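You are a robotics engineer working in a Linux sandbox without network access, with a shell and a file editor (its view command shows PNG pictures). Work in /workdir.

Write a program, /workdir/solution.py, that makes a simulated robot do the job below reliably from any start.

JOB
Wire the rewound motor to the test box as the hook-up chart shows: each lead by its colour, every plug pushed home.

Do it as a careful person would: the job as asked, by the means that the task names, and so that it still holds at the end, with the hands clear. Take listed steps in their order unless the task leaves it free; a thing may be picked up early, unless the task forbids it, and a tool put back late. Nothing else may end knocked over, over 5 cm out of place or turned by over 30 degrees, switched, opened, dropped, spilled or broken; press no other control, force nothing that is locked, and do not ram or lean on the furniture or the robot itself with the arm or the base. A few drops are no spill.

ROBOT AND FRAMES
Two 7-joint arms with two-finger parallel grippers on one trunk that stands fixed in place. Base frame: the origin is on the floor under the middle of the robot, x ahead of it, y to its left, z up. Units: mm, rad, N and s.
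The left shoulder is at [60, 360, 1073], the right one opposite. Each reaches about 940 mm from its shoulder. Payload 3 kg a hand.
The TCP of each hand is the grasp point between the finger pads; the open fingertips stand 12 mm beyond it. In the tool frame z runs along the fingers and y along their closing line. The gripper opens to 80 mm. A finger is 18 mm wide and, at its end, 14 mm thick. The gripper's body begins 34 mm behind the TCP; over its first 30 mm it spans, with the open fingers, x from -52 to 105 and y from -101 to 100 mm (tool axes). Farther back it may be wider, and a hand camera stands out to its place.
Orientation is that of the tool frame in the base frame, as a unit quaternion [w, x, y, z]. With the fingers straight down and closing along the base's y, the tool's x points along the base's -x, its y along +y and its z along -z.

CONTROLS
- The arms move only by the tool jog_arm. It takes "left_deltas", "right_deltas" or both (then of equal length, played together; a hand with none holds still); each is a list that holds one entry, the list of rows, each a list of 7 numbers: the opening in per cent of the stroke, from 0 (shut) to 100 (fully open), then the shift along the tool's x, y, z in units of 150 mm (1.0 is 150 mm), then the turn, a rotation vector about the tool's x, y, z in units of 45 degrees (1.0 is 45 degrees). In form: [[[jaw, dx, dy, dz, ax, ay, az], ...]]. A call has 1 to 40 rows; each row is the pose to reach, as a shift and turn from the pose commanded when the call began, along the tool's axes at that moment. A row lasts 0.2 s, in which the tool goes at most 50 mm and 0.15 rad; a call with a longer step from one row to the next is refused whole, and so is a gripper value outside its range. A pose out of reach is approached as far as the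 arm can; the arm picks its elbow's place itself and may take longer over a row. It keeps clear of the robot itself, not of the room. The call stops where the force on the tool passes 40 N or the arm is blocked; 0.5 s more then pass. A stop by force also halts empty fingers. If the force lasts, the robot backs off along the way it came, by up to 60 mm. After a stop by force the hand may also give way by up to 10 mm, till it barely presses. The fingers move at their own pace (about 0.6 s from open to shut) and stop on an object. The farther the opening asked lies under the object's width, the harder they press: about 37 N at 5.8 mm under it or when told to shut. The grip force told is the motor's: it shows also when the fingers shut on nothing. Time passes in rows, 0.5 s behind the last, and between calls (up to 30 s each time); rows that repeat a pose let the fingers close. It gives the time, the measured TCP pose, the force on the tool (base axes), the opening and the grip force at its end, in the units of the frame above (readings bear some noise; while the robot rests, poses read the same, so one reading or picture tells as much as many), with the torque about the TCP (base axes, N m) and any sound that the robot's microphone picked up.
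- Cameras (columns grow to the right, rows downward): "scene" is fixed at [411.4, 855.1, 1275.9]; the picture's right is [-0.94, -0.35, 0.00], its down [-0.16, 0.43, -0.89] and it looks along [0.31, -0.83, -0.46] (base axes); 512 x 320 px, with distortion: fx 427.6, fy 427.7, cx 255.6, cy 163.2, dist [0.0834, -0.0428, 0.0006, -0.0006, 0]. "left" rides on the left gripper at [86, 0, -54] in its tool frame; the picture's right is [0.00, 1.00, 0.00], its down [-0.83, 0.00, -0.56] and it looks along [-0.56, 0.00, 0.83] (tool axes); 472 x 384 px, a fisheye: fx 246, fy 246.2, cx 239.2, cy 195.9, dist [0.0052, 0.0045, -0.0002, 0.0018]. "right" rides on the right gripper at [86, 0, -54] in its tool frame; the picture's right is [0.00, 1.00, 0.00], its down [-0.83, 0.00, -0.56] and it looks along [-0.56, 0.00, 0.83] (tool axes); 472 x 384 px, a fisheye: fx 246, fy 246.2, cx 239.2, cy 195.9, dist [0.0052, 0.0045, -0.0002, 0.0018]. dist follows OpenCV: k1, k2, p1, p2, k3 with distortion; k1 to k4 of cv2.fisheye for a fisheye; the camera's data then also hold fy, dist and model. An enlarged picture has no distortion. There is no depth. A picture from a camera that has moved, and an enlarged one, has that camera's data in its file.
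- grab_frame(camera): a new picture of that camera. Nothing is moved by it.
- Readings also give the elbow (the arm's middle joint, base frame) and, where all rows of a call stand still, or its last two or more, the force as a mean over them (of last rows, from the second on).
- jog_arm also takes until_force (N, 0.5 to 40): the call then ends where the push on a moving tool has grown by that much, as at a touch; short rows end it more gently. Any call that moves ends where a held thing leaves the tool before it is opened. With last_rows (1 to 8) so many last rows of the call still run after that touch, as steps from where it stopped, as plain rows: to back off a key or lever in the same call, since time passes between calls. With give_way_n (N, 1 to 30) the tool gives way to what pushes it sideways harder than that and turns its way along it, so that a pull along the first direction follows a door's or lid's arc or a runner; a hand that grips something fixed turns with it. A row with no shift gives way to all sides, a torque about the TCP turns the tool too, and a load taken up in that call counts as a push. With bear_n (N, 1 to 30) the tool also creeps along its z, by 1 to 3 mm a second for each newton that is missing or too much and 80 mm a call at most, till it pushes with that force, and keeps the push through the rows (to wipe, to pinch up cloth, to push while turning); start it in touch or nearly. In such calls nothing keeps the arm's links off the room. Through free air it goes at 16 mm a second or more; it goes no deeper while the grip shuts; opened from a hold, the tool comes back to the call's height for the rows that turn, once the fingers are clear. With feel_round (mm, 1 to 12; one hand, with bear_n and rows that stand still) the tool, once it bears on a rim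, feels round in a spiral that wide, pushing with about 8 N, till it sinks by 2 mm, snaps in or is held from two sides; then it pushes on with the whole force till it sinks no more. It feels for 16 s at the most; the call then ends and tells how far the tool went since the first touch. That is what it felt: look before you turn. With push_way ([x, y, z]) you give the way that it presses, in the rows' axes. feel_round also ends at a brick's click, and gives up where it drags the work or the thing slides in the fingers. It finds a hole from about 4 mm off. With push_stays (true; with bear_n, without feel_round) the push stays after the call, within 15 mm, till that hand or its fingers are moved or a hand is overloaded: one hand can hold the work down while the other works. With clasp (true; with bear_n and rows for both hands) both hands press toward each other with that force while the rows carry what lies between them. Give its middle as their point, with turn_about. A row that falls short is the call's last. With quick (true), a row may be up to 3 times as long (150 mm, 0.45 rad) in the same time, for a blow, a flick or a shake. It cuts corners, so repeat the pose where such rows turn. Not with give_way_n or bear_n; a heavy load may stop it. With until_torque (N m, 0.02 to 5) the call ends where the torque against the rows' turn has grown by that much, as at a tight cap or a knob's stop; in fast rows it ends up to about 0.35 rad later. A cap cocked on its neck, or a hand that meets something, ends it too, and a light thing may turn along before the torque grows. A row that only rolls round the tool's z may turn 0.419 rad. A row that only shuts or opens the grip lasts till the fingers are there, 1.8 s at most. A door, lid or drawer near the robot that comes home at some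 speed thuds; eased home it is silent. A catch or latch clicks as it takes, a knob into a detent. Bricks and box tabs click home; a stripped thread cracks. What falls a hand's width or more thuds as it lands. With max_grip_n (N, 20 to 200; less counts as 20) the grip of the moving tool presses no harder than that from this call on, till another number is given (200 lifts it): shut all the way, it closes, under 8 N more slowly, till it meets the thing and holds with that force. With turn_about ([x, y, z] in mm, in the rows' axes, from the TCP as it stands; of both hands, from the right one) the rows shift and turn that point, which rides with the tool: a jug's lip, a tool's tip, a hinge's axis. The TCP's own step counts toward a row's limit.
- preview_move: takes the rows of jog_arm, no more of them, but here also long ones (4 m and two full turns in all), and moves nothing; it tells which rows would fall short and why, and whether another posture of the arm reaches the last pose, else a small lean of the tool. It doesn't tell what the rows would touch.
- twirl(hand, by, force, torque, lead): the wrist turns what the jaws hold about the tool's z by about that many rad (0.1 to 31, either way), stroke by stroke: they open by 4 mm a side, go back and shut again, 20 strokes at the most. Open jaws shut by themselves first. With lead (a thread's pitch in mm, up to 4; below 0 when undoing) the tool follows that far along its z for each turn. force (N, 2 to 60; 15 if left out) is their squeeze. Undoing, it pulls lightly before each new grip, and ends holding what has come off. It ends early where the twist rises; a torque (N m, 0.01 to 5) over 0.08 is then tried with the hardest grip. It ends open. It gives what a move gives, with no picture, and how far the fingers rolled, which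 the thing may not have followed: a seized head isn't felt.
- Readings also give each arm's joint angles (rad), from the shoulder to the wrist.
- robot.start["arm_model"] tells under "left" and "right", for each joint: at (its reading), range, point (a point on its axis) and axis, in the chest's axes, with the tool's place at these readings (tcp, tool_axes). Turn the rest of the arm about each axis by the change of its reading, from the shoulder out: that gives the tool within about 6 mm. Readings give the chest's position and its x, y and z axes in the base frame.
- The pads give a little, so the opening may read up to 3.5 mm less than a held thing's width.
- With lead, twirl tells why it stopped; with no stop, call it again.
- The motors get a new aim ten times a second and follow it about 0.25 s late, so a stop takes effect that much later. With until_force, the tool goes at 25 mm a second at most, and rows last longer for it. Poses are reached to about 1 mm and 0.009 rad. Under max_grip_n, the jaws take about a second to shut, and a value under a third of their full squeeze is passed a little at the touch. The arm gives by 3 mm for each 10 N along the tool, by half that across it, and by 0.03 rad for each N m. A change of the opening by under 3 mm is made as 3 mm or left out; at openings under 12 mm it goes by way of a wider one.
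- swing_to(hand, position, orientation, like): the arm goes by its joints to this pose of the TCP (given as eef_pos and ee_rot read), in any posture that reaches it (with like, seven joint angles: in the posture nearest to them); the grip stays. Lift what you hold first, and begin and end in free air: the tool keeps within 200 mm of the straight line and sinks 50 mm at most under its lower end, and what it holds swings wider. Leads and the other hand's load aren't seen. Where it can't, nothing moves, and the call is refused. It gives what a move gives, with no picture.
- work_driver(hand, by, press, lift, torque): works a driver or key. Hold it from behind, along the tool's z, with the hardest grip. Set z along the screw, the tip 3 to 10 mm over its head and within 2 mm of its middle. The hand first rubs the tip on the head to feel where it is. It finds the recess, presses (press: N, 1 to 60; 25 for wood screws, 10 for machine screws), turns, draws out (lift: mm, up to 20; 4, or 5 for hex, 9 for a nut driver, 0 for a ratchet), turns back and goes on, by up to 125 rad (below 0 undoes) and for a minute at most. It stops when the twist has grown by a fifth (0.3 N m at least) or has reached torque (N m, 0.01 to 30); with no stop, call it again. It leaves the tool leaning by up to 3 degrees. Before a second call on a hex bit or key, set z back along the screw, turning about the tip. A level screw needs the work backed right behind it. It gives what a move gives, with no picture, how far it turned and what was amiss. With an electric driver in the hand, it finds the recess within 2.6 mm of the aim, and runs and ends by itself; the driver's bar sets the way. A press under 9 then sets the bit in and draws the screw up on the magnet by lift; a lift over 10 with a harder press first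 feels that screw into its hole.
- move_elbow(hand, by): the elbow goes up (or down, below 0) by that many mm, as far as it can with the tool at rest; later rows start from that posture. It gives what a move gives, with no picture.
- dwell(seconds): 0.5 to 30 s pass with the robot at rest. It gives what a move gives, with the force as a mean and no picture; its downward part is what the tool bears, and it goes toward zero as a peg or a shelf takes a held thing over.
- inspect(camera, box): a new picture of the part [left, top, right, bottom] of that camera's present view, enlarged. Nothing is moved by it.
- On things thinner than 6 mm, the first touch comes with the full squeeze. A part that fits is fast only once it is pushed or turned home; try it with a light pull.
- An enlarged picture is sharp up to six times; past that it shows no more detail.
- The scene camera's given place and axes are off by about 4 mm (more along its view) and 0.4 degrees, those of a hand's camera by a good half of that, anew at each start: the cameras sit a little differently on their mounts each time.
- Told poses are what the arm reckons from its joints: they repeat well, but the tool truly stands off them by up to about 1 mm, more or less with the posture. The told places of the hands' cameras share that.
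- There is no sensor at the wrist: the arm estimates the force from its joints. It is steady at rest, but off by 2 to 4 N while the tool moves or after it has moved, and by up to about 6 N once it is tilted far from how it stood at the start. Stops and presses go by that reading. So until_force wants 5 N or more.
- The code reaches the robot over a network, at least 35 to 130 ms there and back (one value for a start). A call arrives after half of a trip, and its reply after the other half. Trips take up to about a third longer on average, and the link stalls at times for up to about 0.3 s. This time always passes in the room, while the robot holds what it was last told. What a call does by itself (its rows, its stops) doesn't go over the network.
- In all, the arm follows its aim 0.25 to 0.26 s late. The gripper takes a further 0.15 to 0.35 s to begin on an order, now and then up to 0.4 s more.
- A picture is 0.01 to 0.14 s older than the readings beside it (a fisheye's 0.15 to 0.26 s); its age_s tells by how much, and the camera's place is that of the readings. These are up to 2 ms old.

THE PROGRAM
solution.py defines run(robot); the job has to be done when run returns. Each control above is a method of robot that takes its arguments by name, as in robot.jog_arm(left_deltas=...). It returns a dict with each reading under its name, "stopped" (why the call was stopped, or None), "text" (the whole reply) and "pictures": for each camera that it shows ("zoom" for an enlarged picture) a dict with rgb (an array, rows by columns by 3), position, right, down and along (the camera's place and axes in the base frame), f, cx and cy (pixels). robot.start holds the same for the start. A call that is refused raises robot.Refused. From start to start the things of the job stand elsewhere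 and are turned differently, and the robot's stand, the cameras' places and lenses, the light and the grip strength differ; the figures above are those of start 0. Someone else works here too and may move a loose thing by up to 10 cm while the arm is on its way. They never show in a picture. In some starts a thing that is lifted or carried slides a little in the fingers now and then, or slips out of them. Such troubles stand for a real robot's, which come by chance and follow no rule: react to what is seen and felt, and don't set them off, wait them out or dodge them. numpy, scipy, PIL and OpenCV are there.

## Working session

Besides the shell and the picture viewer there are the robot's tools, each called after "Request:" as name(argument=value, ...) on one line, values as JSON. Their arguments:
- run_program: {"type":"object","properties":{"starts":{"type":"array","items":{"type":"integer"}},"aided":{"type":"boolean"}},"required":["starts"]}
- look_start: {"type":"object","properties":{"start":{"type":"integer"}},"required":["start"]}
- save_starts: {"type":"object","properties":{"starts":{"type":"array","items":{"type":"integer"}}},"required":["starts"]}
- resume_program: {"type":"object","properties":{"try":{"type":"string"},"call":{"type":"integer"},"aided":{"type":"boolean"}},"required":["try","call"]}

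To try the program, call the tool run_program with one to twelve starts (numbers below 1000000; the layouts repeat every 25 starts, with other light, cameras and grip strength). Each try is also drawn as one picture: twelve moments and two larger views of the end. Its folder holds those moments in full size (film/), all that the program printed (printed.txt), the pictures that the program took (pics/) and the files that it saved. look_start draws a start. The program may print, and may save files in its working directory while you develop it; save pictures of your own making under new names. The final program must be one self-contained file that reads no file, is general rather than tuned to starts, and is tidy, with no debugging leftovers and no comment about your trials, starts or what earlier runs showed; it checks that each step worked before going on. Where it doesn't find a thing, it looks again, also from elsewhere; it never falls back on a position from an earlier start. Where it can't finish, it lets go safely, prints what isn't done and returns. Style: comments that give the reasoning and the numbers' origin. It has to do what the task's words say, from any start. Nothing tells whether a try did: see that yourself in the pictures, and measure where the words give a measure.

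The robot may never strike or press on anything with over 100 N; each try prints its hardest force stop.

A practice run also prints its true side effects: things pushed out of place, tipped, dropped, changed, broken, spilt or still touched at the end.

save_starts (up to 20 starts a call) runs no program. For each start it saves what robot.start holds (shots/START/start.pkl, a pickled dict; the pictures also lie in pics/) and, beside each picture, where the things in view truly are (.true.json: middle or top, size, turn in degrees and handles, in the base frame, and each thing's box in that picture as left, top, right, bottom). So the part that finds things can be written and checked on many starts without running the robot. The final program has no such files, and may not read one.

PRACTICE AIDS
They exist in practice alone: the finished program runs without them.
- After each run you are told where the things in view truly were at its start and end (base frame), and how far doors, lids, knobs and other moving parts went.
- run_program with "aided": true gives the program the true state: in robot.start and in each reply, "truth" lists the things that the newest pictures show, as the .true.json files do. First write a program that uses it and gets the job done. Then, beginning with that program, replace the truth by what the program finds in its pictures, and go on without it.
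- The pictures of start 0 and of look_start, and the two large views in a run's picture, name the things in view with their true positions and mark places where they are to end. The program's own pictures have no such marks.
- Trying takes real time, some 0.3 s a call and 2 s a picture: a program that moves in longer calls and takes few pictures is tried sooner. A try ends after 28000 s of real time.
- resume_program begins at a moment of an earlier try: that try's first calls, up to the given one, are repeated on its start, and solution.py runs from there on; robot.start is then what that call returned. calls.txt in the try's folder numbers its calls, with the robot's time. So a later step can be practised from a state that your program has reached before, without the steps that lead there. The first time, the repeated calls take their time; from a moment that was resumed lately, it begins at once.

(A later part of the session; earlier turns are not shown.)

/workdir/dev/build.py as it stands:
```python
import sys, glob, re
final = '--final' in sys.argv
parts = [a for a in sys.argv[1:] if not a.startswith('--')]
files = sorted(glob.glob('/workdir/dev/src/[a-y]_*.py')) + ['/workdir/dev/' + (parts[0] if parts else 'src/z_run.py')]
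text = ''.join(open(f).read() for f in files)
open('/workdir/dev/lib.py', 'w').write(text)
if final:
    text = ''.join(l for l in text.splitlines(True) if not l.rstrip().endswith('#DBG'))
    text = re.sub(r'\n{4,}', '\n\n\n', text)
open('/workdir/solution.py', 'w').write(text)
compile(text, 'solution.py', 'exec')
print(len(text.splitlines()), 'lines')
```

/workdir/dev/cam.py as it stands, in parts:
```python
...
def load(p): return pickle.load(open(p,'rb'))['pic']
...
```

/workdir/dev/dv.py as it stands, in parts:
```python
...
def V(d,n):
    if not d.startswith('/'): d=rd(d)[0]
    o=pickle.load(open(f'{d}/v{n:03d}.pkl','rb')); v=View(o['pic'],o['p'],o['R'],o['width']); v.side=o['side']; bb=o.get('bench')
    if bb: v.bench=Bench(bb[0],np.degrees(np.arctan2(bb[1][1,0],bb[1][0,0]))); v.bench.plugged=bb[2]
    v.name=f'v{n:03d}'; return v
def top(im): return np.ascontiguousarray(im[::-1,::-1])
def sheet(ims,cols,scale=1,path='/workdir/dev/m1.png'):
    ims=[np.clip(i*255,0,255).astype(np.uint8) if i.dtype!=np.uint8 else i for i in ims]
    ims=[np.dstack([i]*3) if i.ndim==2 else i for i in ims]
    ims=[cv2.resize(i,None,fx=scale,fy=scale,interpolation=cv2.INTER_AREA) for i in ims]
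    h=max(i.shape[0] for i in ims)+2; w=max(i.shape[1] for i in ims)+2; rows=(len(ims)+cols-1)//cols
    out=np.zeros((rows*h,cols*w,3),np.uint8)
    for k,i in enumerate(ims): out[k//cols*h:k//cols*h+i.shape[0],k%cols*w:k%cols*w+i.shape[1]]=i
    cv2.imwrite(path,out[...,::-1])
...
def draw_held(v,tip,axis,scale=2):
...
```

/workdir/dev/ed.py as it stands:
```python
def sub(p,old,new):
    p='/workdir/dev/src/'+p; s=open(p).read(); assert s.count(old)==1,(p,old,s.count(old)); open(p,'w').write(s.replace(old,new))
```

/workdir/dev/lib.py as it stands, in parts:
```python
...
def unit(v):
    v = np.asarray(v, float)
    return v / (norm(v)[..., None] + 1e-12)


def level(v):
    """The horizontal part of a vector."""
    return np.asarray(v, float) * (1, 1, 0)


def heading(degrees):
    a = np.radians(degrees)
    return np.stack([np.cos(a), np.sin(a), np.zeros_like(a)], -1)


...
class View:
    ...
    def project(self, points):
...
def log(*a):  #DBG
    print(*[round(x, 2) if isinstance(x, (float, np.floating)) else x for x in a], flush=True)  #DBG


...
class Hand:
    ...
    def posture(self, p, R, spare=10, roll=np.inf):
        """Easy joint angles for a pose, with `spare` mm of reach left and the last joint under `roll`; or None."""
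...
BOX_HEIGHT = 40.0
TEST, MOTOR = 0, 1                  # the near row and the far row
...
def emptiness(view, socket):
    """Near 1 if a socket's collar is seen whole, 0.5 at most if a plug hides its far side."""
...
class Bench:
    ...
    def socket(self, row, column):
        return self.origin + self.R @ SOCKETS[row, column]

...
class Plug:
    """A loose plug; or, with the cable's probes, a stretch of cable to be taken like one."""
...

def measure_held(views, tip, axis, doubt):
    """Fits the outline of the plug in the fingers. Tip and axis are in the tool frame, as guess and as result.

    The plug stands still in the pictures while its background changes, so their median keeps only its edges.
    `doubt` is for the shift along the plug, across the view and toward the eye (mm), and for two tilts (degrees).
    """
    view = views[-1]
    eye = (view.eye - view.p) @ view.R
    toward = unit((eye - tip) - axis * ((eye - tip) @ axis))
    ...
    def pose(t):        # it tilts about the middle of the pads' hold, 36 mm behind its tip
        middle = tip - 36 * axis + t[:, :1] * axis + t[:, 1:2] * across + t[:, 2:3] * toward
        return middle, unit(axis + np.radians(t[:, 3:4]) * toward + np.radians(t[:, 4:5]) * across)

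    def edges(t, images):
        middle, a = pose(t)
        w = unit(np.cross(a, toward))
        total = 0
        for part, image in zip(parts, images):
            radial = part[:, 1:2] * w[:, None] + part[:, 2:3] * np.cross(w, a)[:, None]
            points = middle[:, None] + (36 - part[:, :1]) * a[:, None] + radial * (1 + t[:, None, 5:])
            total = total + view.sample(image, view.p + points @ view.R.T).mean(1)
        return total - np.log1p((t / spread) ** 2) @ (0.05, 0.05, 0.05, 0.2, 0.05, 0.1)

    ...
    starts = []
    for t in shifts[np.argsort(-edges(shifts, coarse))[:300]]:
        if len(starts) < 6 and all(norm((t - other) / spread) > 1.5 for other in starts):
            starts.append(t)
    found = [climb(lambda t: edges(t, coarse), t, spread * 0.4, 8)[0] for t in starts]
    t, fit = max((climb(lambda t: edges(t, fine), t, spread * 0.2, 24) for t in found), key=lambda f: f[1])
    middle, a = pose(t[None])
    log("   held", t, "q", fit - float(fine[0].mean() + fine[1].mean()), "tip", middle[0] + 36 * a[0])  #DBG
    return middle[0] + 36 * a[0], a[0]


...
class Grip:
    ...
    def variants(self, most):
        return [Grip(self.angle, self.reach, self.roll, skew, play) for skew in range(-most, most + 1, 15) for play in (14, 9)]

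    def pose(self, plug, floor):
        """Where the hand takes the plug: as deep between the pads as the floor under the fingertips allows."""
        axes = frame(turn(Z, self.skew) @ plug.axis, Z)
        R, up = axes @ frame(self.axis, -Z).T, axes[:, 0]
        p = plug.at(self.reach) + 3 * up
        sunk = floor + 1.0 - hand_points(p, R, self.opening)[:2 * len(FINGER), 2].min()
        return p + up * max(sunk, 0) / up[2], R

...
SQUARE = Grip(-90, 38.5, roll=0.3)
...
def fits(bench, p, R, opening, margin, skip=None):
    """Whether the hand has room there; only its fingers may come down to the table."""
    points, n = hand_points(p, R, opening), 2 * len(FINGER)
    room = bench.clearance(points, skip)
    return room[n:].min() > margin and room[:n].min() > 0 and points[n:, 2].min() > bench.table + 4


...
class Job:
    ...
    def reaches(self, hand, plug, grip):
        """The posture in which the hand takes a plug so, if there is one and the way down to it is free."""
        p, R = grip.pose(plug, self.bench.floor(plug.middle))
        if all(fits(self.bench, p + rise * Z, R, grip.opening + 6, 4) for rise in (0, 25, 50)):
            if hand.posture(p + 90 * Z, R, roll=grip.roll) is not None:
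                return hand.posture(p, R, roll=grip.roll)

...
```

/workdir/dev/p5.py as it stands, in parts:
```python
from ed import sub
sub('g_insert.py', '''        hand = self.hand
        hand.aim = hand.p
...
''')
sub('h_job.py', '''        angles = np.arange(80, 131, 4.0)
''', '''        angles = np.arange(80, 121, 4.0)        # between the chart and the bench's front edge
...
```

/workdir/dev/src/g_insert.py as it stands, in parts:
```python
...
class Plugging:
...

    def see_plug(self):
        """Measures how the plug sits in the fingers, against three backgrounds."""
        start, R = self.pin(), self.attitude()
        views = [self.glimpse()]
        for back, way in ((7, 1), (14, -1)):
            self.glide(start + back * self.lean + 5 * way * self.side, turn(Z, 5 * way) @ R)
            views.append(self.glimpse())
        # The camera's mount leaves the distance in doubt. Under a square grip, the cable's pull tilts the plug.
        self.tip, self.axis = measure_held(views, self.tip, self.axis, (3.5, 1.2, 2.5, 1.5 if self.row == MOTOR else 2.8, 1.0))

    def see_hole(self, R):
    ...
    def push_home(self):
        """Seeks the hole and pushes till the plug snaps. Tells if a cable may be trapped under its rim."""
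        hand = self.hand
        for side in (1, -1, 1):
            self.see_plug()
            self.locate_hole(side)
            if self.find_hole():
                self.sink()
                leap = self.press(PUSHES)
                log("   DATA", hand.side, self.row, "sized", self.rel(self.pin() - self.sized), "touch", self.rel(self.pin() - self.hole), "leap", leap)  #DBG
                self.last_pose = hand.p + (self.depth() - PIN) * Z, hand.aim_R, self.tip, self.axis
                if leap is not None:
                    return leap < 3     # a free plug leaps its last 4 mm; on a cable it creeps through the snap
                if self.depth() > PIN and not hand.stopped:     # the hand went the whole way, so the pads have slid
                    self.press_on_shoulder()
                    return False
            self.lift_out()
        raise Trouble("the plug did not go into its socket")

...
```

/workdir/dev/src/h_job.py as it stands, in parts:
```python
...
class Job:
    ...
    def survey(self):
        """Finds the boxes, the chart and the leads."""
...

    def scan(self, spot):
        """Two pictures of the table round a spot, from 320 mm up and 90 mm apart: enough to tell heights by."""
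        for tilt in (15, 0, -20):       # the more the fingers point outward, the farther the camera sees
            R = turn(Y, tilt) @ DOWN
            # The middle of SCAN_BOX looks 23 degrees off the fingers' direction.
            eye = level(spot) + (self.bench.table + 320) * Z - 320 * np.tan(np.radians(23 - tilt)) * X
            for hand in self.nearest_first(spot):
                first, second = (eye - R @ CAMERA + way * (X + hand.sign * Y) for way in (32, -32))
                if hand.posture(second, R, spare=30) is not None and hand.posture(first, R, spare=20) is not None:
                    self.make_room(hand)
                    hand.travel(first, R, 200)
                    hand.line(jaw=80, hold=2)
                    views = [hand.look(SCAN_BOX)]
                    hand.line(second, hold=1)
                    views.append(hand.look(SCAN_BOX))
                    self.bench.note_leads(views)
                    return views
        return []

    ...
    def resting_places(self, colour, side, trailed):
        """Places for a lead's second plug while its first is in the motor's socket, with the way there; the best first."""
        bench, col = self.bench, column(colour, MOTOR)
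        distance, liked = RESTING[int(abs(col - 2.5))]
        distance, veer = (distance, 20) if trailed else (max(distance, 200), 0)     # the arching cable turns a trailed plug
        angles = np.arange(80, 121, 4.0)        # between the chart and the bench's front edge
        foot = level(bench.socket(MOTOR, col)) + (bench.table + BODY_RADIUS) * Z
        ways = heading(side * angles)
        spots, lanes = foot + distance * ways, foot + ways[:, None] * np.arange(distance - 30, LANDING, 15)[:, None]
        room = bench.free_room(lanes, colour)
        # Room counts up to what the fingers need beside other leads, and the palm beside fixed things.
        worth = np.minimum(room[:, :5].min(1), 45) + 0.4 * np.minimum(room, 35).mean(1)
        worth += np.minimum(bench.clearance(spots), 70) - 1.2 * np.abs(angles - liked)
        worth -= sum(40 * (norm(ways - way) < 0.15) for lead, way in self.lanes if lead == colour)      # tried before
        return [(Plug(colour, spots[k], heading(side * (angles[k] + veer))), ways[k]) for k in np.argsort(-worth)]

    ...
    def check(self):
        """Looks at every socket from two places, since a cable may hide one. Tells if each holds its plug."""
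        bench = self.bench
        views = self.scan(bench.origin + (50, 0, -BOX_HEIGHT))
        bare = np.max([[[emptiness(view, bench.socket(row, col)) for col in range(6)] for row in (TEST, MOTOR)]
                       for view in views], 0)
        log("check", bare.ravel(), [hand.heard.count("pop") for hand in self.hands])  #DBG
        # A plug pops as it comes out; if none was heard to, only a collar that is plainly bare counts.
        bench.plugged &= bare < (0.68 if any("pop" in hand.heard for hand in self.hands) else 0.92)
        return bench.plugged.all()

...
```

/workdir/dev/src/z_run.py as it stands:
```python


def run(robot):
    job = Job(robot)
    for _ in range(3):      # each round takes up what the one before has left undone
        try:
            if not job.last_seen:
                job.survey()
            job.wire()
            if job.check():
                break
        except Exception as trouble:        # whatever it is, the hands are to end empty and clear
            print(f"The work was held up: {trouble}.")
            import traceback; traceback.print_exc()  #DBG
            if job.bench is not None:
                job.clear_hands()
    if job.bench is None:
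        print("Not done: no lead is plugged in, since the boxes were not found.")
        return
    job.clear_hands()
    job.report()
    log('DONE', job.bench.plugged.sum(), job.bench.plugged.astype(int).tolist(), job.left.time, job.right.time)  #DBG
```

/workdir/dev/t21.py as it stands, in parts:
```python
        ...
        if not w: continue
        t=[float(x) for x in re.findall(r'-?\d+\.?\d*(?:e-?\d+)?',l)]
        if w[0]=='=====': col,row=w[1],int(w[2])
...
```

```bash
cd /workdir/dev; python3 build.py; W=240 ./lg2.sh 042_start59 | grep -v ready | head -60; grep -h "^check" /workdir/runs/03[028]_*/printed.txt /workdir/runs/042*/printed.txt; cat > t22.py <<'E'
from dv import *
ims=[]
for n in (129,130):
    v=V('042_start59',n); b=v.bench
    print(n,(v.eye-b.socket(0,3)).round(0),[round(float(emptiness(v,b.socket(0,c))),2) for c in range(6)])
    c=v.project(b.origin+(50,0,0)).astype(int)
    ims.append(cv2.resize(top(v.rgb[max(c[1]-130,0):c[1]+130,max(c[0]-190,0):c[0]+190]),None,fx=1.5,fy=1.5))
sheet(ims,2,1)
E
python3 t22.py
```

```text
1604 lines

    [5] ! With the plug has shifted so far in the fingers that the hand would meet a box (misses 0, clear ['0.69']) 
[5] green 1 False | s [<[828 113 724] yaw -89 s 0.79>, <[805 123 724] yaw -150 s 0.77>] | pick left <green [828 113 724] yaw -89 s 0.79> <grip 44 skew 15 open 31> | 
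    [9] ! With the green lead, something lies under the fingers beside the green plug; looking again. 
[9] green 1 False | s [<[806 125 724] yaw -151 s 0.69>, <[830 112 724] yaw -95 s 0.68>] | s [<[804 124 724] yaw -150 s 0.74>, <[828 113 724] yaw -91 s 0.73>] | s [<[805 125 724] yaw -152 s 0.79>, <[828 114 724] yaw -104 s 0.72>] | pick left
[24] blue 1 False | s [<[615 -315 724] yaw 107 s 0.92>, <[658 -303 724] yaw 105 s 0.90>] | pick right <blue [615 -315 724] yaw 107 s 0.92> <grip 44 skew 0 open 26> | rest <blue [793 -348 724] yaw -116 s 1.00> way -96 low 14.0 | 
    [43] ! With the blue lead, the plug did not go into its socket; looking again. (misses 27, clear ['0.78', '0.76', '0.76']) 
[43] blue 1 False | s [<[610 -316 724] yaw 129 s 0.98>, <[769 -359 724] yaw -15 s 0.91>] | pick right <blue [610 -316 724] yaw 129 s 0.98> <grip 44 skew 0 open 26> | rest <blue [763 -341 724] yaw -128 s 1.00> way -108 low 14.0 | IN right cl
[52] blue 0 False | s [<[729 -356 724] yaw -90 s 0.92>] | 
    [54] ! lay again blue 
    [54] ! heard: pop rest <blue [793 -348 724] yaw -116 s 1.00> way -96 low 14.0 | IN right clear 0.7 misses 0 press 24 err [-0.11 0.48 -16.27] leap 5.93 reach 38.6 | 
[59] blue 0 False | s [<[750 -420 724] yaw -99 s 0.89>] | 
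    [61] ! lay again blue 
    [61] ! heard: pop rest <blue [734 -328 724] yaw -140 s 1.00> way -120 low 14.0 | IN right clear 0.74 misses 0 press 26 err [-0.14 0.28 -16.04] leap 3.48 reach 37.3 | 
[68] blue 0 True | s [<[680 -356 724] yaw -114 s 0.90>] | pick right <blue [680 -356 724] yaw -114 s 0.90> <grip -90 skew -15 open 31> | IN right clear 0.68 misses 0 press 24 err [-1.98 -0.33 -16.17] leap 4.32 reach 42.4 | 
[77] green 0 True | s [<[736 184 724] yaw 115 s 0.91>] | pick left <green [736 184 724] yaw 115 s 0.91> <grip -90 skew 15 open 31> | IN left clear 0.61 misses 0 press 22 err [-0.85 0.03 -15.89] leap 5.81 reach 38.8 | 
[86] white 0 True | s [<[758 -296 724] yaw -131 s 0.93>] | pick right <white [758 -296 724] yaw -131 s 0.93> <grip -90 skew 0 open 26> | IN right clear 0.67 misses 0 press 20 err [-0.44 -0.47 -15.83] leap 6.45 reach 41.2 | 
[95] red 0 True | s [<[766 107 724] yaw 139 s 0.92>] | pick left <red [766 107 724] yaw 139 s 0.92> <grip -90 skew 0 open 26> | IN left clear 0.55 misses 0 press 22 err [-0.56 -0.52 -16.5] leap 5.36 reach 42.8 | 
    [106] ! check [0.34 0.26 0.27 0.54 0.36 0.31 0.2 0.17 0.22 0.14 0.26 0.26] [0, 0] SABOTAGE | 
    [106] ! heard: pop 
    [108] ! check [0.35 0.28 0.26 0.65 0.36 0.3 0.18 0.17 0.18 0.11 0.29 0.74] [0, 1] 
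    [108] ! heard: pop 
    [108] ! heard: thud 
[108] blue 1 False | s [<[586 -293 724] yaw -154 s 0.90>, <[644 -538 724] yaw -12 s 0.90>] | pick right <blue [644 -538 724] yaw -12 s 0.90> <grip 44 skew 15 open 31> | rest <blue [763 -341 724] yaw -128 s 1.00> way -108 low 14.0 | IN right
[119] blue 0 True | s [<[751 -432 724] yaw -38 s 0.90>] | pick right <blue [751 -432 724] yaw -38 s 0.90> <grip -90 skew 0 open 26> | IN right clear 0.59 misses 0 press 22 err [-1.72 -0.18 -16.11] leap 4.57 reach 41.7 | 
    [130] ! check [0.39 0.44 0.27 0.9 0.41 0.32 0.16 0.14 0.22 0.14 0.38 0.28] [0, 1] 
[130] black 0 True | s [] | s [] | s [] | s [] | 
    [138] ! lay again black 
check [0.24 0.24 0.27 0.22 0.23 0.28 0.22 0.3  0.41 0.17 0.2  0.24] [0, 0]
check [0.25 0.2  0.26 0.23 0.2  0.25 0.21 0.39 0.24 0.12 0.44 0.22] [0, 0]
check [0.24 0.21 0.24 0.26 0.19 0.21 0.17 0.11 0.52 0.29 0.29 0.17] [0, 0]
check [0.29 0.23 0.3  0.27 0.22 0.25 0.17 0.4  0.22 0.08 0.12 0.19] [0, 0]
check [0.26 0.23 0.25 0.3  0.17 0.25 0.22 0.16 0.69 0.19 0.39 0.22] [0, 0]
check [0.33 0.27 0.29 0.34 0.27 0.27 0.26 0.15 0.21 0.23 0.42 0.35] [0, 0]
check [0.31 0.26 0.31 0.26 0.32 0.27 0.38 0.13 0.22 0.15 0.43 0.2 ] [0, 0]
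check [0.26 0.18 0.18 0.23 0.19 0.21 0.17 0.33 0.25 0.27 0.35 0.22] [0, 0]
check [0.29 0.23 0.27 0.26 0.28 0.28 0.23 0.17 0.24 0.19 0.37 0.25] [0, 0]
check [0.34 0.42 0.21 0.7  0.28 0.22 0.26 0.14 0.14 0.18 0.38 0.3 ] [0, 0]
check [0.21 0.18 0.22 0.17 0.16 0.19 0.16 0.14 0.23 0.09 0.12 0.35] [0, 0]
check [0.2  0.18 0.19 0.19 0.21 0.11 0.16 0.1  0.22 0.09 0.2  0.26] [0, 0]
check [0.27 0.24 0.23 0.49 0.27 0.26 0.16 0.18 0.21 0.1  0.12 0.25] [0, 0]
check [0.18 0.23 0.24 0.48 0.25 0.24 0.4  0.17 0.27 0.1  0.1  0.2 ] [0, 0]
check [0.34 0.26 0.27 0.54 0.36 0.31 0.2  0.17 0.22 0.14 0.26 0.26] [0, 0]
check [0.35 0.28 0.26 0.65 0.36 0.3  0.18 0.17 0.18 0.11 0.29 0.74] [0, 1]
check [0.39 0.44 0.27 0.9  0.41 0.32 0.16 0.14 0.22 0.14 0.38 0.28] [0, 1]
129 [-54. -12. 282.] [0.21, 0.44, 0.26, 0.9, 0.41, 0.32]
130 [-117.   52.  283.] [0.39, 0.32, 0.27, 0.31, 0.37, 0.3]
```

View /workdir/dev/m1.png

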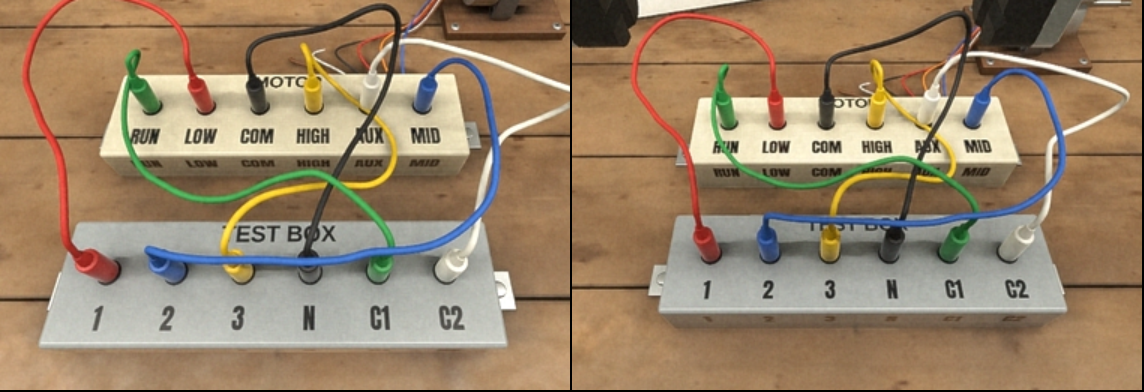

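```bash
cd /workdir/dev && awk '/picture 29 /{c=1} /picture 53 /{exit} c' /workdir/runs/042_start59/printed.txt | grep -v "picture\|stopped" | cut -c1-150 | head -70; cat > t23.py <<'E'
from dv import *
import lib
class Rb:
    start=pickle.load(open('/workdir/shots/9/start.pkl','rb')); Refused=KeyError
job=Job(Rb); v=V('042_start59',54); b=job.bench=job.left.bench=job.right.bench=v.bench
h=job.right
foot=level(b.socket(1,5))+(b.table+6)*Z
for a in range(96,140,4):
    pl=Plug('blue',foot+200*heading(-float(a)),heading(-float(a)))
    p,R=SQUARE.pose(pl,b.table)
    print(a,pl.middle,job.reaches(h,pl,SQUARE),fits(b,p,R,32,4),h.posture(p,R))
for m,y in (((729,-356,724.6),-90.),((750,-420,724.6),-99.)):
    pl=Plug('blue',np.array(m),heading(y))
    for g in SQUARE.variants(30)[::2]:
        p,R=g.pose(pl,b.table); print(m,g,fits(b,p,R,g.opening+6,4),h.posture(p,R))
E
python3 t23.py
```

```text
   held [-2.47  2.    3.03  0.26 -0.39 -0.  ] q 4.11 tip [23.02  1.76 33.89]
   socket [1.89 0.16 1.74] clear 0.78
   held [-0.08 -0.45 -0.11  0.    0.13 -0.  ] q 4.32 tip [22.88  1.4  33.91]
   hole touch [-0.64  0.   -0.33] tip moved [-0.11  0.36  0.08] tilt [ 0.03 -0.   -1.  ] reach 41.9
    miss [-0.54  0.09  0.12] [ 1.35 -1.31  8.8 ]
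    miss [-1.55 -0.09  0.02] [ 1.88 -2.23  7.3 ]
    miss [ 0.25 -0.1  -0.08] [ 1.06 -1.84  7.4 ]
    miss [-1.02  0.79 -0.07] [ 1.37 -2.48  7.1 ]
    miss [-0.13 -0.58 -0.38] [ 1.72 -1.76  8.1 ]
    miss [-0.85 -1.06 -0.29] [ 1.89 -0.65  8.2 ]
    miss [-0.23  0.74 -0.39] [ 1.89 -0.33  8.4 ]
    miss [-2.58  0.06 -0.49] [ 1.76 -0.71  7.8 ]
    miss [ 2.   -0.14 -0.39] [ 2.7  -1.67  8.2 ]
   held [-0.48  0.83 -2.17  0.07 -0.28  0.  ] q 3.45 tip [21.02  2.07 35.04]
   socket [1.24 0.2  1.94] clear 0.76
   held [ 0.59 -0.35  0.56 -0.01  0.34  0.  ] q 4.0 tip [21.83  1.92 35.08]
   hole touch [-1.79 -0.02 -0.88] tip moved [ 0.57  0.14 -0.57] tilt [ 0.03 -0.01 -1.  ] reach 41.7
    miss [-1.09  0.26 -0.13] [ 1.07 -0.26  9.5 ]
    miss [-1.61  0.36 -0.36] [ 2.11 -0.62  7.6 ]
    miss [ 0.63 -0.2  -0.36] [ 1.57 -0.65  7.6 ]
    miss [-1.1   0.61 -0.46] [ 1.26 -0.64  8.3 ]
    miss [ 0.25 -1.02 -0.36] [1.17 0.02 7.9 ]
    miss [-1.24 -1.35 -0.56] [ 1.36 -0.05  8.4 ]
    miss [ 0.2   1.01 -0.36] [ 0.37 -0.76  8.6 ]
    miss [-2.81  0.24 -0.66] [ 0.95 -0.01  9.2 ]
    miss [ 1.84 -0.09 -0.56] [0.73 0.59 8.8 ]
   held [-0.53  0.2  -1.51  0.02 -0.3   0.  ] q 3.21 tip [20.38  1.95 35.75]
   socket [ 1.52 -0.21  1.74] clear 0.76
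   held [-0.35 -0.51  0.28 -0.    0.24  0.  ] q 3.79 tip [20.34  1.59 35.31]
   hole touch [-1.07 -0.   -0.51] tip moved [0.27 0.36 0.35] tilt [ 0.03 -0.   -1.  ] reach 41.0
    miss [-0.14 -0.28 -0.01] [ 2.49 -0.75 10.1 ]
    miss [-1.48  0.41 -0.03] [ 2.9  -1.42 10.2 ]
    miss [ 0.5   0.03 -0.11] [ 2.83 -1.29  9.5 ]
    miss [-0.87  0.71 -0.23] [ 3.06 -0.63  9.  ]
    miss [ 0.44 -1.01 -0.13] [ 3.12 -1.39  9.4 ]
    miss [-0.73 -1.03 -0.13] [ 2.87 -1.2   9.3 ]
    miss [ 0.43  1.1  -0.23] [ 2.98 -2.09 10.4 ]
    miss [-2.89  0.66 -0.13] [ 2.74 -1.58  9.5 ]
    miss [ 1.41 -0.39 -0.41] [ 0.88 -0.51  8.6 ]
With the blue lead, the plug did not go into its socket; looking again.
===== blue 1 False
search blue [ 793.7  -347.96  724.6 ] [<blue [ 610.1 -316.5  724.6] yaw 129 dip -0 s 0.98>, <blue [ 769.6 -359.4  724.6] yaw -15 dip -0 s 0.91>]
   pick right <blue [ 610.1 -316.5  724.6] yaw 129 dip -0 s 0.98> <grip 44 skew 0 open 26>
   close <blue [ 612.8 -314.4  724.6] yaw 128 dip -0 s 0.97>
   close <blue [ 612.9 -314.3  724.6] yaw 128 dip -0 s 0.97>
   gripped 11.1 z 0.04 [-0.13  0.92  0.04  1.6   0.54  1.29  0.46]
   prior [21.18 -0.   36.87] [0.69 0.   0.72]
   rest <blue [ 763.  -341.4  724.6] yaw -128 dip -0 s 1.00> way -108.0 low 14.0
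   trailed [-0.1  -0.16 -1.21] [-0.04  0.88  0.39  1.82  0.55 -0.28 -0.82]
   held [-3.55  1.81  3.71  0.12 -0.24 -0.01] q 4.54 tip [21.45  1.67 31.68]
   socket [ 1.85 -0.04  1.98] clear 0.66
   held [ 0.38  0.1   0.17  0.08 -0.01 -0.  ] q 4.41 tip [21.87  1.77 31.8 ]
   hole touch [-1.45 -0.   -0.68] tip moved [ 0.23 -0.1  -0.37] tilt [ 0.04  0.   -1.  ] reach 39.6
   poke 0 0 [-0.39  0.09 -4.24] [-2.06  2.3   3.7 ]
   steepen 8.96
   press 14 0 [-1.    0.11 -9.35] [-2.72 -0.23  9.2 ] 11.1
   press 18 0 [ -0.68  -0.   -11.72] [-3.2 -0.7 14.9] 11.1
    heard: snap
   press 20 1 [  0.28   0.05 -15.63] [-3.32 -0.44 14.1 ] 11.1
   press 22 2 [  1.07   0.16 -16.32] [ 0.23  0.98 20.4 ] 11.1
   press 24 3 [  0.98   0.1  -16.31] [ 1.33 -0.14 25.6 ] 11.1
   DATA right 1 sized [ -0.47   0.1  -16.99] touch [  0.98   0.1  -16.31] leap 6.28
===== blue 0 False
96 [ 788.47 -397.69  724.6 ] None True [-0.04  1.05 -0.    1.32  0.01  0.77  1.63]
100 [ 774.65 -395.75  724.6 ] None True [-0.03  1.01 -0.01  1.4   0.02  0.73  1.7 ]
104 [ 760.99 -392.85  724.6 ] None True [-0.02  0.97 -0.02  1.48  0.03  0.69  1.76]
108 [ 747.57 -389.    724.6 ] None True [-0.    0.94 -0.03  1.55  0.04  0.65  1.83]
112 [ 734.46 -384.22  724.6 ] None True [ 0.09  0.91 -0.13  1.62  0.17  0.63  1.83]
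116 [ 721.7  -378.55  724.6 ] None True [ 0.21  0.9  -0.24  1.67  0.33  0.62  1.81]
120 [ 709.38 -371.99  724.6 ] None True [ 0.3   0.89 -0.32  1.72  0.45  0.61  1.81]
124 [ 697.54 -364.59  724.6 ] [-0.8   1.17  0.91  1.7  -1.17  0.91 -3.49] True [ 0.41  0.89 -0.41  1.76  0.57  0.61  1.81]
128 [ 686.25 -356.39  724.6 ] [-0.8   1.15  0.9   1.75 -1.17  0.89 -3.4 ] True [ 0.45  0.88 -0.43  1.8   0.61  0.6   1.87]
132 [ 675.55 -347.42  724.6 ] [-0.65  0.98  0.7   1.81 -0.94  0.72 -3.39] True [ 0.68  0.97 -0.67  1.81  0.91  0.7   1.78]
136 [ 665.51 -337.72  724.6 ] [-0.46  0.86  0.49  1.87 -0.71  0.59 -3.42] True [-0.46  0.86  0.49  1.87 -0.71  0.59 -3.42]
(729, -356, 724.6) <grip -90 skew -30 open 38> True [ 0.39  0.95 -0.41  1.64  0.55  0.67  1.79]
(729, -356, 724.6) <grip -90 skew -15 open 31> True [ 0.05  0.88 -0.03  1.66  0.04  0.6   1.82]
(729, -356, 724.6) <grip -90 skew 0 open 26> True [ 0.02  0.88  0.    1.66 -0.    0.6   1.59]
(729, -356, 724.6) <grip -90 skew 15 open 31> True [-0.01  0.88  0.03  1.66 -0.05  0.6   1.35]
(729, -356, 724.6) <grip -90 skew 30 open 38> True [ 0.03  0.88 -0.01  1.66  0.01  0.6   1.06]
(750, -420, 724.6) <grip -90 skew -30 open 38> True [ 0.29  1.01 -0.43  1.51  0.56  0.74  1.87]
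(750, -420, 724.6) <grip -90 skew -15 open 31> True [ 0.03  0.95 -0.12  1.53  0.16  0.67  1.82]
(750, -420, 724.6) <grip -90 skew 0 open 26> True [-0.07  0.94 -0.01  1.54  0.01  0.66  1.65]
(750, -420, 724.6) <grip -90 skew 15 open 31> True [-0.1   0.94  0.03  1.54 -0.04  0.66  1.41]
(750, -420, 724.6) <grip -90 skew 30 open 38> True [-0.06  0.94 -0.02  1.54  0.03  0.66  1.11]
```

```bash
cd /workdir/dev && grep -n "picture 2[89]\|picture 3[0-9]\|picture 4[0-9]\|picture 5[0-2]\|held" /workdir/runs/042_start59/printed.txt | sed -n 5,45p | cut -c1-90 | tr '\n' ';' | cut -c1-1500; sed -n 30,40p dv.py; cat > t24.py <<'E'
from dv import *
ax=unit([0.695,0,0.72])
ims=[]
for n,tip in ((33,(22.88,1.4,33.91)),(38,(21.83,1.92,35.08)),(43,(20.34,1.59,35.31)),(52,(21.87,1.77,31.8))):
    v=V('042_start59',n); im=draw_held(v,np.array(tip),ax,1); ims.append(im)
for n in (32,37,42,51): ims.append(top(V('042_start59',n).rgb))
sheet(ims,4,0.7)
E
python3 t24.py
```

```text
73:   picture 28 right t 1044.7;79:   picture 29 right t 1082.6;80:   picture 30 right t 1084.4;81:   picture 31 right t 1086.5;82:   held [-2.47  2.    3.03  0.26 -0.39 -0.  ] q 4.11 tip [23.02  1.76 33.89];83:   picture 32 right t 1089.5;86:   picture 33 right t 1093.9;87:   held [-0.08 -0.45 -0.11  0.    0.13 -0.  ] q 4.32 tip [22.88  1.4  33.91];98:   picture 34 right t 1121.8;99:   picture 35 right t 1123.8;100:   picture 36 right t 1125.9;101:   held [-0.48  0.83 -2.17  0.07 -0.28  0.  ] q 3.45 tip [21.02  2.07 35.04];102:   picture 37 right t 1128.8;105:   picture 38 right t 1133.2;106:   held [ 0.59 -0.35  0.56 -0.01  0.34  0.  ] q 4.0 tip [21.83  1.92 35.08];117:   picture 39 right t 1161.1;118:   picture 40 right t 1163.1;119:   picture 41 right t 1165.3;120:   held [-0.53  0.2  -1.51  0.02 -0.3   0.  ] q 3.21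 tip [20.38  1.95 35.75];121:   picture 42 right t 1168.1;124:   picture 43 right t 1172.5;125:   held [-0.35 -0.51  0.28 -0.    0.24  0.  ] q 3.79 tip [20.34  1.59 35.31];138:   picture 44 right t 1224.4;139:   picture 45 right t 1226.2;142:   picture 46 right t 1230.1;144:   picture 47 right t 1232.7;150:   picture 48 right t 1270.6;151:   picture 49 right t 1272.8;152:   picture 50 right t 1274.8;153:   held [-3.55  1.81  3.71  0.12 -0.24 -0.01] q 4.54 tip [21.45  1.67 31.68];154:   picture 51 right t 1277.8;157:   picture 52 right t 1282.0;158:   held [ 0.38  0.1   0.17  0.08 -0.01 -0.  ] q 4.41 tip [21.87  1.77 31.8 ];183:   held [-0.42  0.08  0.7   1.9  -
    for part,c in zip(outline((tip-eye)@axis,(eye-tip)@toward),((255,0,0),(0,255,0))):
        P=tip-part[:,:1]*axis+part[:,1:2]*w+part[:,2:3]*toward
        for u in (v.project(v.p+P@v.R.T)+0.5)*scale-0.5: cv2.circle(im,(int(round(u[0])),int(round(u[1]))),1,c,-1)
    return im
```

View /workdir/dev/m1.png

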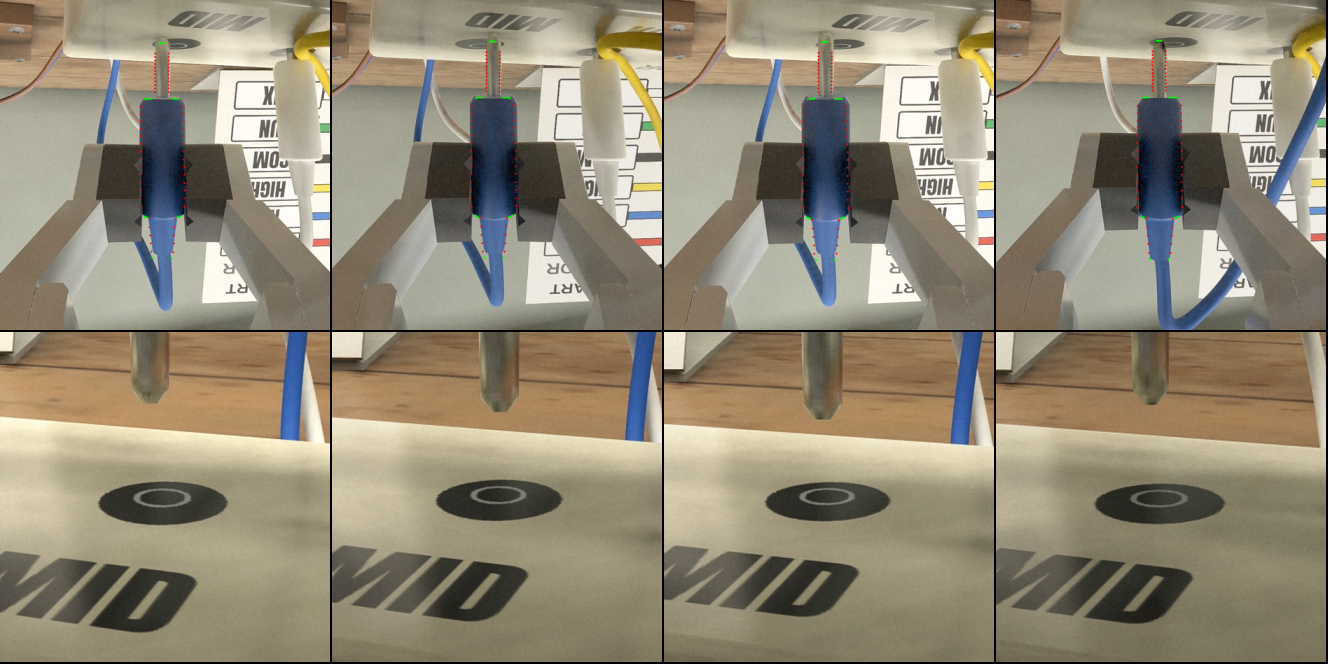

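```bash
cd /workdir/dev && cat > t25.py <<'E'
from dv import *
import glob,re,os,sys,inspect,lib
from multiprocessing import Pool
src=inspect.getsource(lib.measure_held)
src=src.replace('def measure_held(views, tip, axis, doubt):','def mh(views, tip, axis, doubt, wt):').replace('(0.05, 0.05, 0.05, 0.2, 0.05, 0.1)','(0.05, 0.05, 0.05, wt, 0.05, 0.1)')
src=re.sub(r'    log\(.*\n','',src).replace('return middle[0] + 36 * a[0], a[0]','return middle[0] + 36 * a[0], t, fit - float(fine[0].mean() + fine[1].mean()) + wt*np.log1p((t[3]/spread[3])**2)')
exec(src)
cases=[]
for d in sorted(glob.glob('/workdir/runs/03[028]_*'))+['/workdir/runs/042_start59']:
    run=os.path.basename(d); pics=[]; cur=None; prior=None
    for l in open(d+'/printed.txt'):
        w=l.split()
        if not w: continue
        t=[float(x) for x in re.findall(r'-?\d+\.?\d*(?:e-?\d+)?',l)]
        if w[0]=='picture': pics.append(int(w[1]))
        if w[0]=='=====': col,row=w[1],int(w[2])
        if w[0]=='prior': prior=t
        if w[0]=='held' and prior: cur=dict(run=run,col=col,row=row,pics=pics[-3:],prior=prior,miss=0); cases.append(cur); prior=None
        if w[0]=='miss' and cur: cur['miss']+=1
def f(c):
    vs=[V(c['run'],n) for n in c['pics']]; tip,ax=np.array(c['prior'][:3]),unit(c['prior'][3:])
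    c['old']=mh(vs,tip,ax,(3.5,1.2,2.5,1.5 if c['row'] else 2.8,1.0),0.2)
    c['free']=mh(vs,tip,ax,(3.5,1.2,2.5,5,1.0),0.02)
    return c
with Pool(2) as p: out=p.map(f,cases)
pickle.dump(out,open('held_cases.pkl','wb'))
for row in (1,0):
    r=[c for c in out if c['row']==row]
    print('row',row,len(r),'free tilt',np.percentile([c['free'][1][3] for c in r],[0,5,25,50,75,95,100]).round(1))
    for c in sorted(r,key=lambda c:-abs(c['free'][1][3]-c['old'][1][3]))[:12]+[c for c in r if c['miss']>3]:
        print('  ',c['run'],c['col'],c['pics'][0],'miss',c['miss'],'old',c['old'][1][:4].round(1),round(c['old'][2],2),'free',c['free'][1][:4].round(1),round(c['free'][2],2))
E
time OMP_NUM_THREADS=1 python3 t25.py
```

```text
row 1 95 free tilt [-9.6 -3.2  0.1  0.7  1.4  5.2  8.8]
   032_start32 white 95 miss 2 old [ 2.6 -0.4  3.   0.3] 3.99 free [ 3.3 -0.3  7.4 -8.6] 4.15
   042_start59 blue 29 miss 27 old [-2.5  2.   2.9  0.2] 4.11 free [-2.1  2.   4.8  8.4] 4.77
   032_start25 white 66 miss 0 old [-0.4  0.4 -1.4  0.1] 2.67 free [-0.6  0.4 -2.2  5.6] 2.84
   032_start35 blue 90 miss 0 old [-4.5  3.8  1.1 -0.3] 6.03 free [-4.1  3.7  2.9  5.1] 6.07
   038_start56 white 67 miss 0 old [-3.7  2.5  0.5  0.1] 4.95 free [-3.3  2.4  2.3  5.5] 5.0
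   032_start34 white 97 miss 0 old [-4.2  3.3  1.8  0. ] 3.48 free [-3.8  3.2  3.3 -4.9] 3.55
   038_start61 blue 120 miss 0 old [-1.1  1.1 -1.9  0.7] 6.05 free [-1.2  1.1 -2.1  5.3] 6.3
   038_start61 yellow 28 miss 0 old [ 0.3  1.2 -1.8  0.7] 6.24 free [ 0.4  1.2 -1.7  4. ] 6.52
   032_start34 black 11 miss 0 old [-2.1  2.7  3.2 -0.8] 6.74 free [-2.1  2.7  3.4 -4. ] 6.87
   030_start33 yellow 28 miss 0 old [ 2.6 -0.7  1.6  0.7] 6.29 free [ 2.6 -0.7  1.6  3.8] 6.49
   038_start56 blue 89 miss 8 old [-3.2  2.9  0.9  0.3] 5.1 free [-3.1  2.9  1.5  2.6] 5.25
   032_start25 yellow 22 miss 1 old [-0.3  0.6 -5.8  0.4] 4.48 free [-0.3  0.6 -5.8  2.6] 4.57
   032_start31 black 11 miss 27 old [-2.2  0.5 -1.9  0.4] 6.12 free [-2.2  0.5 -1.9  1.4] 6.17
   032_start32 white 76 miss 11 old [-2.5  0.4  3.9  0.2] 2.9 free [-2.6  0.3  3.8  1.6] 2.93
   038_start56 blue 89 miss 8 old [-3.2  2.9  0.9  0.3] 5.1 free [-3.1  2.9  1.5  2.6] 5.25
   038_start59 green 102 miss 4 old [ 0.8  1.9 -2.4  7.9] 4.79 free [ 0.8  1.9 -2.1  8.8] 4.81
   042_start59 blue 29 miss 27 old [-2.5  2.   2.9  0.2] 4.11 free [-2.1  2.   4.8  8.4] 4.77
row 0 95 free tilt [-12.   -5.4  -1.7   1.4   1.9   4.6  31. ]
   032_start31 black 56 miss 0 old [-1.3 -0.6  1.4  4.2] 2.32 free [ 0.6  0.9  2.1 31. ] 3.24
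   032_start36 white 122 miss 0 old [-2.2  2.3 -6.7  1.7] 1.77 free [ 2.8  2.4 -2.2 -9.9] 1.86
   032_start36 yellow 37 miss 9 old [-0.5  2.  -4.5 -1.9] 2.51 free [ -2.1   1.9  -4.1 -11.4] 2.96
   032_start30 yellow 33 miss 0 old [-0.6 -0.7 -5.8  2.5] 3.09 free [ 0.5 -0.7 -6.3 11.9] 3.01
   038_start56 yellow 33 miss 9 old [ 2.1 -1.9  1.2 -3.6] 2.65 free [ -0.1  -1.8   1.9 -12. ] 3.17
   032_start25 yellow 37 miss 8 old [ 6.  -0.9  0.4  0.5] 2.21 free [11.8 -1.1 -0.6 -5. ] 2.35
   042_start59 white 91 miss 0 old [ 0.5 -1.1  1.7  5.4] 2.93 free [-0.3 -1.1  0.7 10.9] 3.14
   030_start26 yellow 54 miss 0 old [ 6.2 -0.3 -5.   1. ] 3.02 free [ 1.  -0.2 -0.9 -4.3] 3.16
   030_start26 blue 145 miss 0 old [ 0.6 -0.4  1.   0.8] 3.4 free [-5.7 -0.4  5.9 -3.7] 3.54
   032_start34 green 147 miss 0 old [ 1.   1.4  4.8 -1.5] 3.17 free [5.7 1.3 1.3 2.8] 3.21
   038_start59 black 68 miss 0 old [-4.  -1.5  4.7 -0.8] 3.81 free [-0.5 -1.6  1.8  3.5] 3.93
   030_start26 black 80 miss 0 old [-9.1 -0.5  4.4 -1.1] 3.67 free [-3.8 -0.5  0.   3.1] 3.72
   032_start25 yellow 37 miss 8 old [ 6.  -0.9  0.4  0.5] 2.21 free [11.8 -1.1 -0.6 -5. ] 2.35
   032_start36 yellow 37 miss 9 old [-0.5  2.  -4.5 -1.9] 2.51 free [ -2.1   1.9  -4.1 -11.4] 2.96
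   038_start56 yellow 33 miss 9 old [ 2.1 -1.9  1.2 -3.6] 2.65 free [ -0.1  -1.8   1.9 -12. ] 3.17
real	2m1.609s
user	3m37.114s
sys	0m16.978s
```

```bash
cd /workdir/dev && cat > p6.py <<'E'
from ed import sub
sub('g_insert.py', '''    def see_plug(self):
        """Measures how the plug sits in the fingers, against three backgrounds."""
''', '''    def see_plug(self, tilt):
        """Measures how the plug sits in the fingers, against three backgrounds; it may have turned by about `tilt`."""
''')
sub('g_insert.py', '''        # The camera's mount leaves the distance in doubt. Under a square grip, the cable's pull tilts the plug.
        self.tip, self.axis = measure_held(views, self.tip, self.axis, (3.5, 1.2, 2.5, 1.5 if self.row == MOTOR else 2.8, 1.0))
''', '''        # The camera sits about 2.5 mm off on its mount, and lengthwise the pick adds as much.
        self.tip, self.axis = measure_held(views, self.tip, self.axis, (3.5, 1.2, 2.5, tilt, 1.0))
''')
sub('g_insert.py', '''        for side in (1, -1, 1):
            self.see_plug()
''', '''        # A tilt toward the camera hardly shows, so a large one is believed only once the hole has been missed.
        # Under a square grip, the cable's pull always tilts the plug a little.
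        for side, tilt in ((1, 1.5 if self.row == MOTOR else 2.8), (-1, 6), (1, 6)):
            self.see_plug(tilt)
''')
sub('h_job.py', '''        angles = np.arange(80, 121, 4.0)        # between the chart and the bench's front edge
''', '''        angles = np.arange(80, 121 if trailed else 137, 4.0)        # between the chart and the bench's front edge
''')
sub('h_job.py', '''    def scan(self, spot):
''', '''    def scan(self, spot, tilts=(15, 0, -20)):
''')
sub('h_job.py', '''        for tilt in (15, 0, -20):       # the more''', '''        for tilt in tilts:      # the more''')
sub('h_job.py', '''        """Looks at every socket from two places, since a cable may hide one. Tells if each holds its plug."""
        bench = self.bench
        views = self.scan(bench.origin + (50, 0, -BOX_HEIGHT))
        bare = np.max([[[emptiness(view, bench.socket(row, col)) for col in range(6)] for row in (TEST, MOTOR)]
                       for view in views], 0)
        log("check", bare.ravel(), [hand.heard.count("pop") for hand in self.hands])  #DBG
        # A plug pops as it comes out; if none was heard to, only a collar that is plainly bare counts.
        bench.plugged &= bare < (0.68 if any("pop" in hand.heard for hand in self.hands) else 0.92)
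''', '''        """Tells if each socket still holds its plug. The look is aslant: from above, a black plug is like a bare collar."""
        bench = self.bench
        views = self.scan(bench.origin + (80, 0, -BOX_HEIGHT), tilts=(-12,))
        bare = np.array([[[emptiness(view, bench.socket(row, col)) for col in range(6)] for row in (TEST, MOTOR)]
                         for view in views])
        log("check", bare[0].ravel(), bare[1].ravel(), [hand.heard.count("pop") for hand in self.hands])  #DBG
        # A cable may hide a collar in one picture. But a plug pops as it comes out; if none did, both must agree.
        popped = any("pop" in hand.heard for hand in self.hands)
        bench.plugged &= (bare.max(0) if popped else bare.min(0)) < 0.7
''')
E
python3 p6.py; cat > e14.py <<'E'


def run(robot):
    job = Job(robot)
    job.survey()
    job.check()
E
python3 build.py e14.py
```

```text
1591 lines
```

Request:
resume_program(try="038_start28", call=1)

```text
start 28: the program ran to its end; ended at 52 s after 30 calls; force stops 0; side effects: none; picture: runs/043_start28/film.png
truly, at the start (base frame, mm): red test lead middle [635.0, 335.0, 722.0]; red plug middle [575.0, 248.0, 726.0], turned -17.0 degrees; red plug middle [616.0, 231.0, 726.0], turned 145.0 degrees; blue test lead middle [616.0, -315.0, 723.0]; blue plug middle [591.0, -212.0, 726.0], turned 171.0 degrees; blue plug middle [635.0, -211.0, 726.0], turned 114.0 degrees; yellow test lead middle [729.0, 335.0, 724.0]; yellow plug middle [682.0, 239.0, 726.0], turned 164.0 degrees; yellow plug middle [725.0, 232.0, 726.0], turned 164.0 degrees; black test lead middle [715.0, -303.0, 723.0]; black plug middle [679.0, -204.0, 726.0], turned 178.0 degrees; black plug middle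 [722.0, -197.0, 726.0], turned 17.0 degrees; green test lead middle [795.0, 345.0, 724.0]; green plug middle [770.0, 247.0, 726.0], turned -2.0 degrees; green plug middle [809.0, 238.0, 726.0], turned -4.0 degrees; white test lead middle [831.0, -344.0, 723.0]
truly, at the end (base frame, mm): red test lead middle [635.0, 335.0, 722.0]; red plug middle [575.0, 248.0, 726.0], turned -17.0 degrees; red plug middle [616.0, 231.0, 726.0], turned 145.0 degrees; blue test lead middle [616.0, -315.0, 723.0]; blue plug middle [591.0, -212.0, 726.0], turned 171.0 degrees; blue plug middle [635.0, -211.0, 726.0], turned 114.0 degrees; yellow test lead middle [729.0, 335.0, 724.0]; yellow plug middle [682.0, 239.0, 726.0], turned 164.0 degrees; yellow plug middle [725.0, 232.0, 726.0], turned 164.0 degrees; black test lead middle [715.0, -303.0, 723.0]; black plug middle [679.0, -204.0, 726.0], turned 178.0 degrees; black plug middle [722.0, -197.0, 726.0], turned 17.0 degrees; green test lead middle [795.0, 345.0, 724.0]; green plug middle [770.0, 247.0, 726.0], turned -2.0 degrees; green plug middle [809.0, 238.0, 726.0], turned -4.0 degrees; white test lead middle [831.0, -344.0, 723.0]
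   picture 1 right t 3.9
grid 0.96 0.95 1.0 0.24
   stopped right [620.3  -3.7 772.4] stopped in row 5 (right hand): the force on the tool changed by as much as was asked; the commanded pose now lies on the row's line, as far along as the tool got [ 1.  -0.2  0.3]
touch 758.8 seen [642.64  -3.02 761.49]
   picture 2 left t 21.2
   picture 3 left t 24.7
   picture 4 left t 26.4
survey yellow [<yellow [685.4 241.7 724.8] yaw -104 dip -0 s 0.95>, <yellow [727.9 235.2 724.8] yaw -105 dip -0 s 0.93>]
survey black []
survey white []
survey red [<red [579.3 250.8 724.8] yaw -113 dip -0 s 0.99>, <red [619.5 234.2 724.8] yaw -113 dip -0 s 0.98>]
survey blue []
survey green [<green [770.8 250.3 724.8] yaw -92 dip -0 s 0.90>, <green [809.9 240.7 724.8] yaw -93 dip -0 s 0.89>]
   picture 5 right t 43.0
   picture 6 right t 44.7
survey white [<white [ 787.1 -253.2  724.8] yaw 102 dip -0 s 0.95>, <white [ 830.8 -243.8  724.8] yaw 101 dip -0 s 0.93>]
survey black [<black [ 676.1 -207.8  724.8] yaw 99 dip -0 s 0.83>, <black [ 719.9 -201.3  724.8] yaw 98 dip -0 s 0.80>]
survey blue [<blue [ 631.4 -216.   724.8] yaw 92 dip -0 s 0.97>, <blue [ 586.8 -217.2  724.8] yaw 93 dip -0 s 0.97>]
   picture 7 right t 50.5
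   picture 8 right t 52.3
check [1. 1. 1. 1. 1. 1. 1. 1. 1. 1. 1. 1.] [1. 1. 1. 1. 1. 1. 1. 1. 1. 1. 1. 1.] [0, 0]
```

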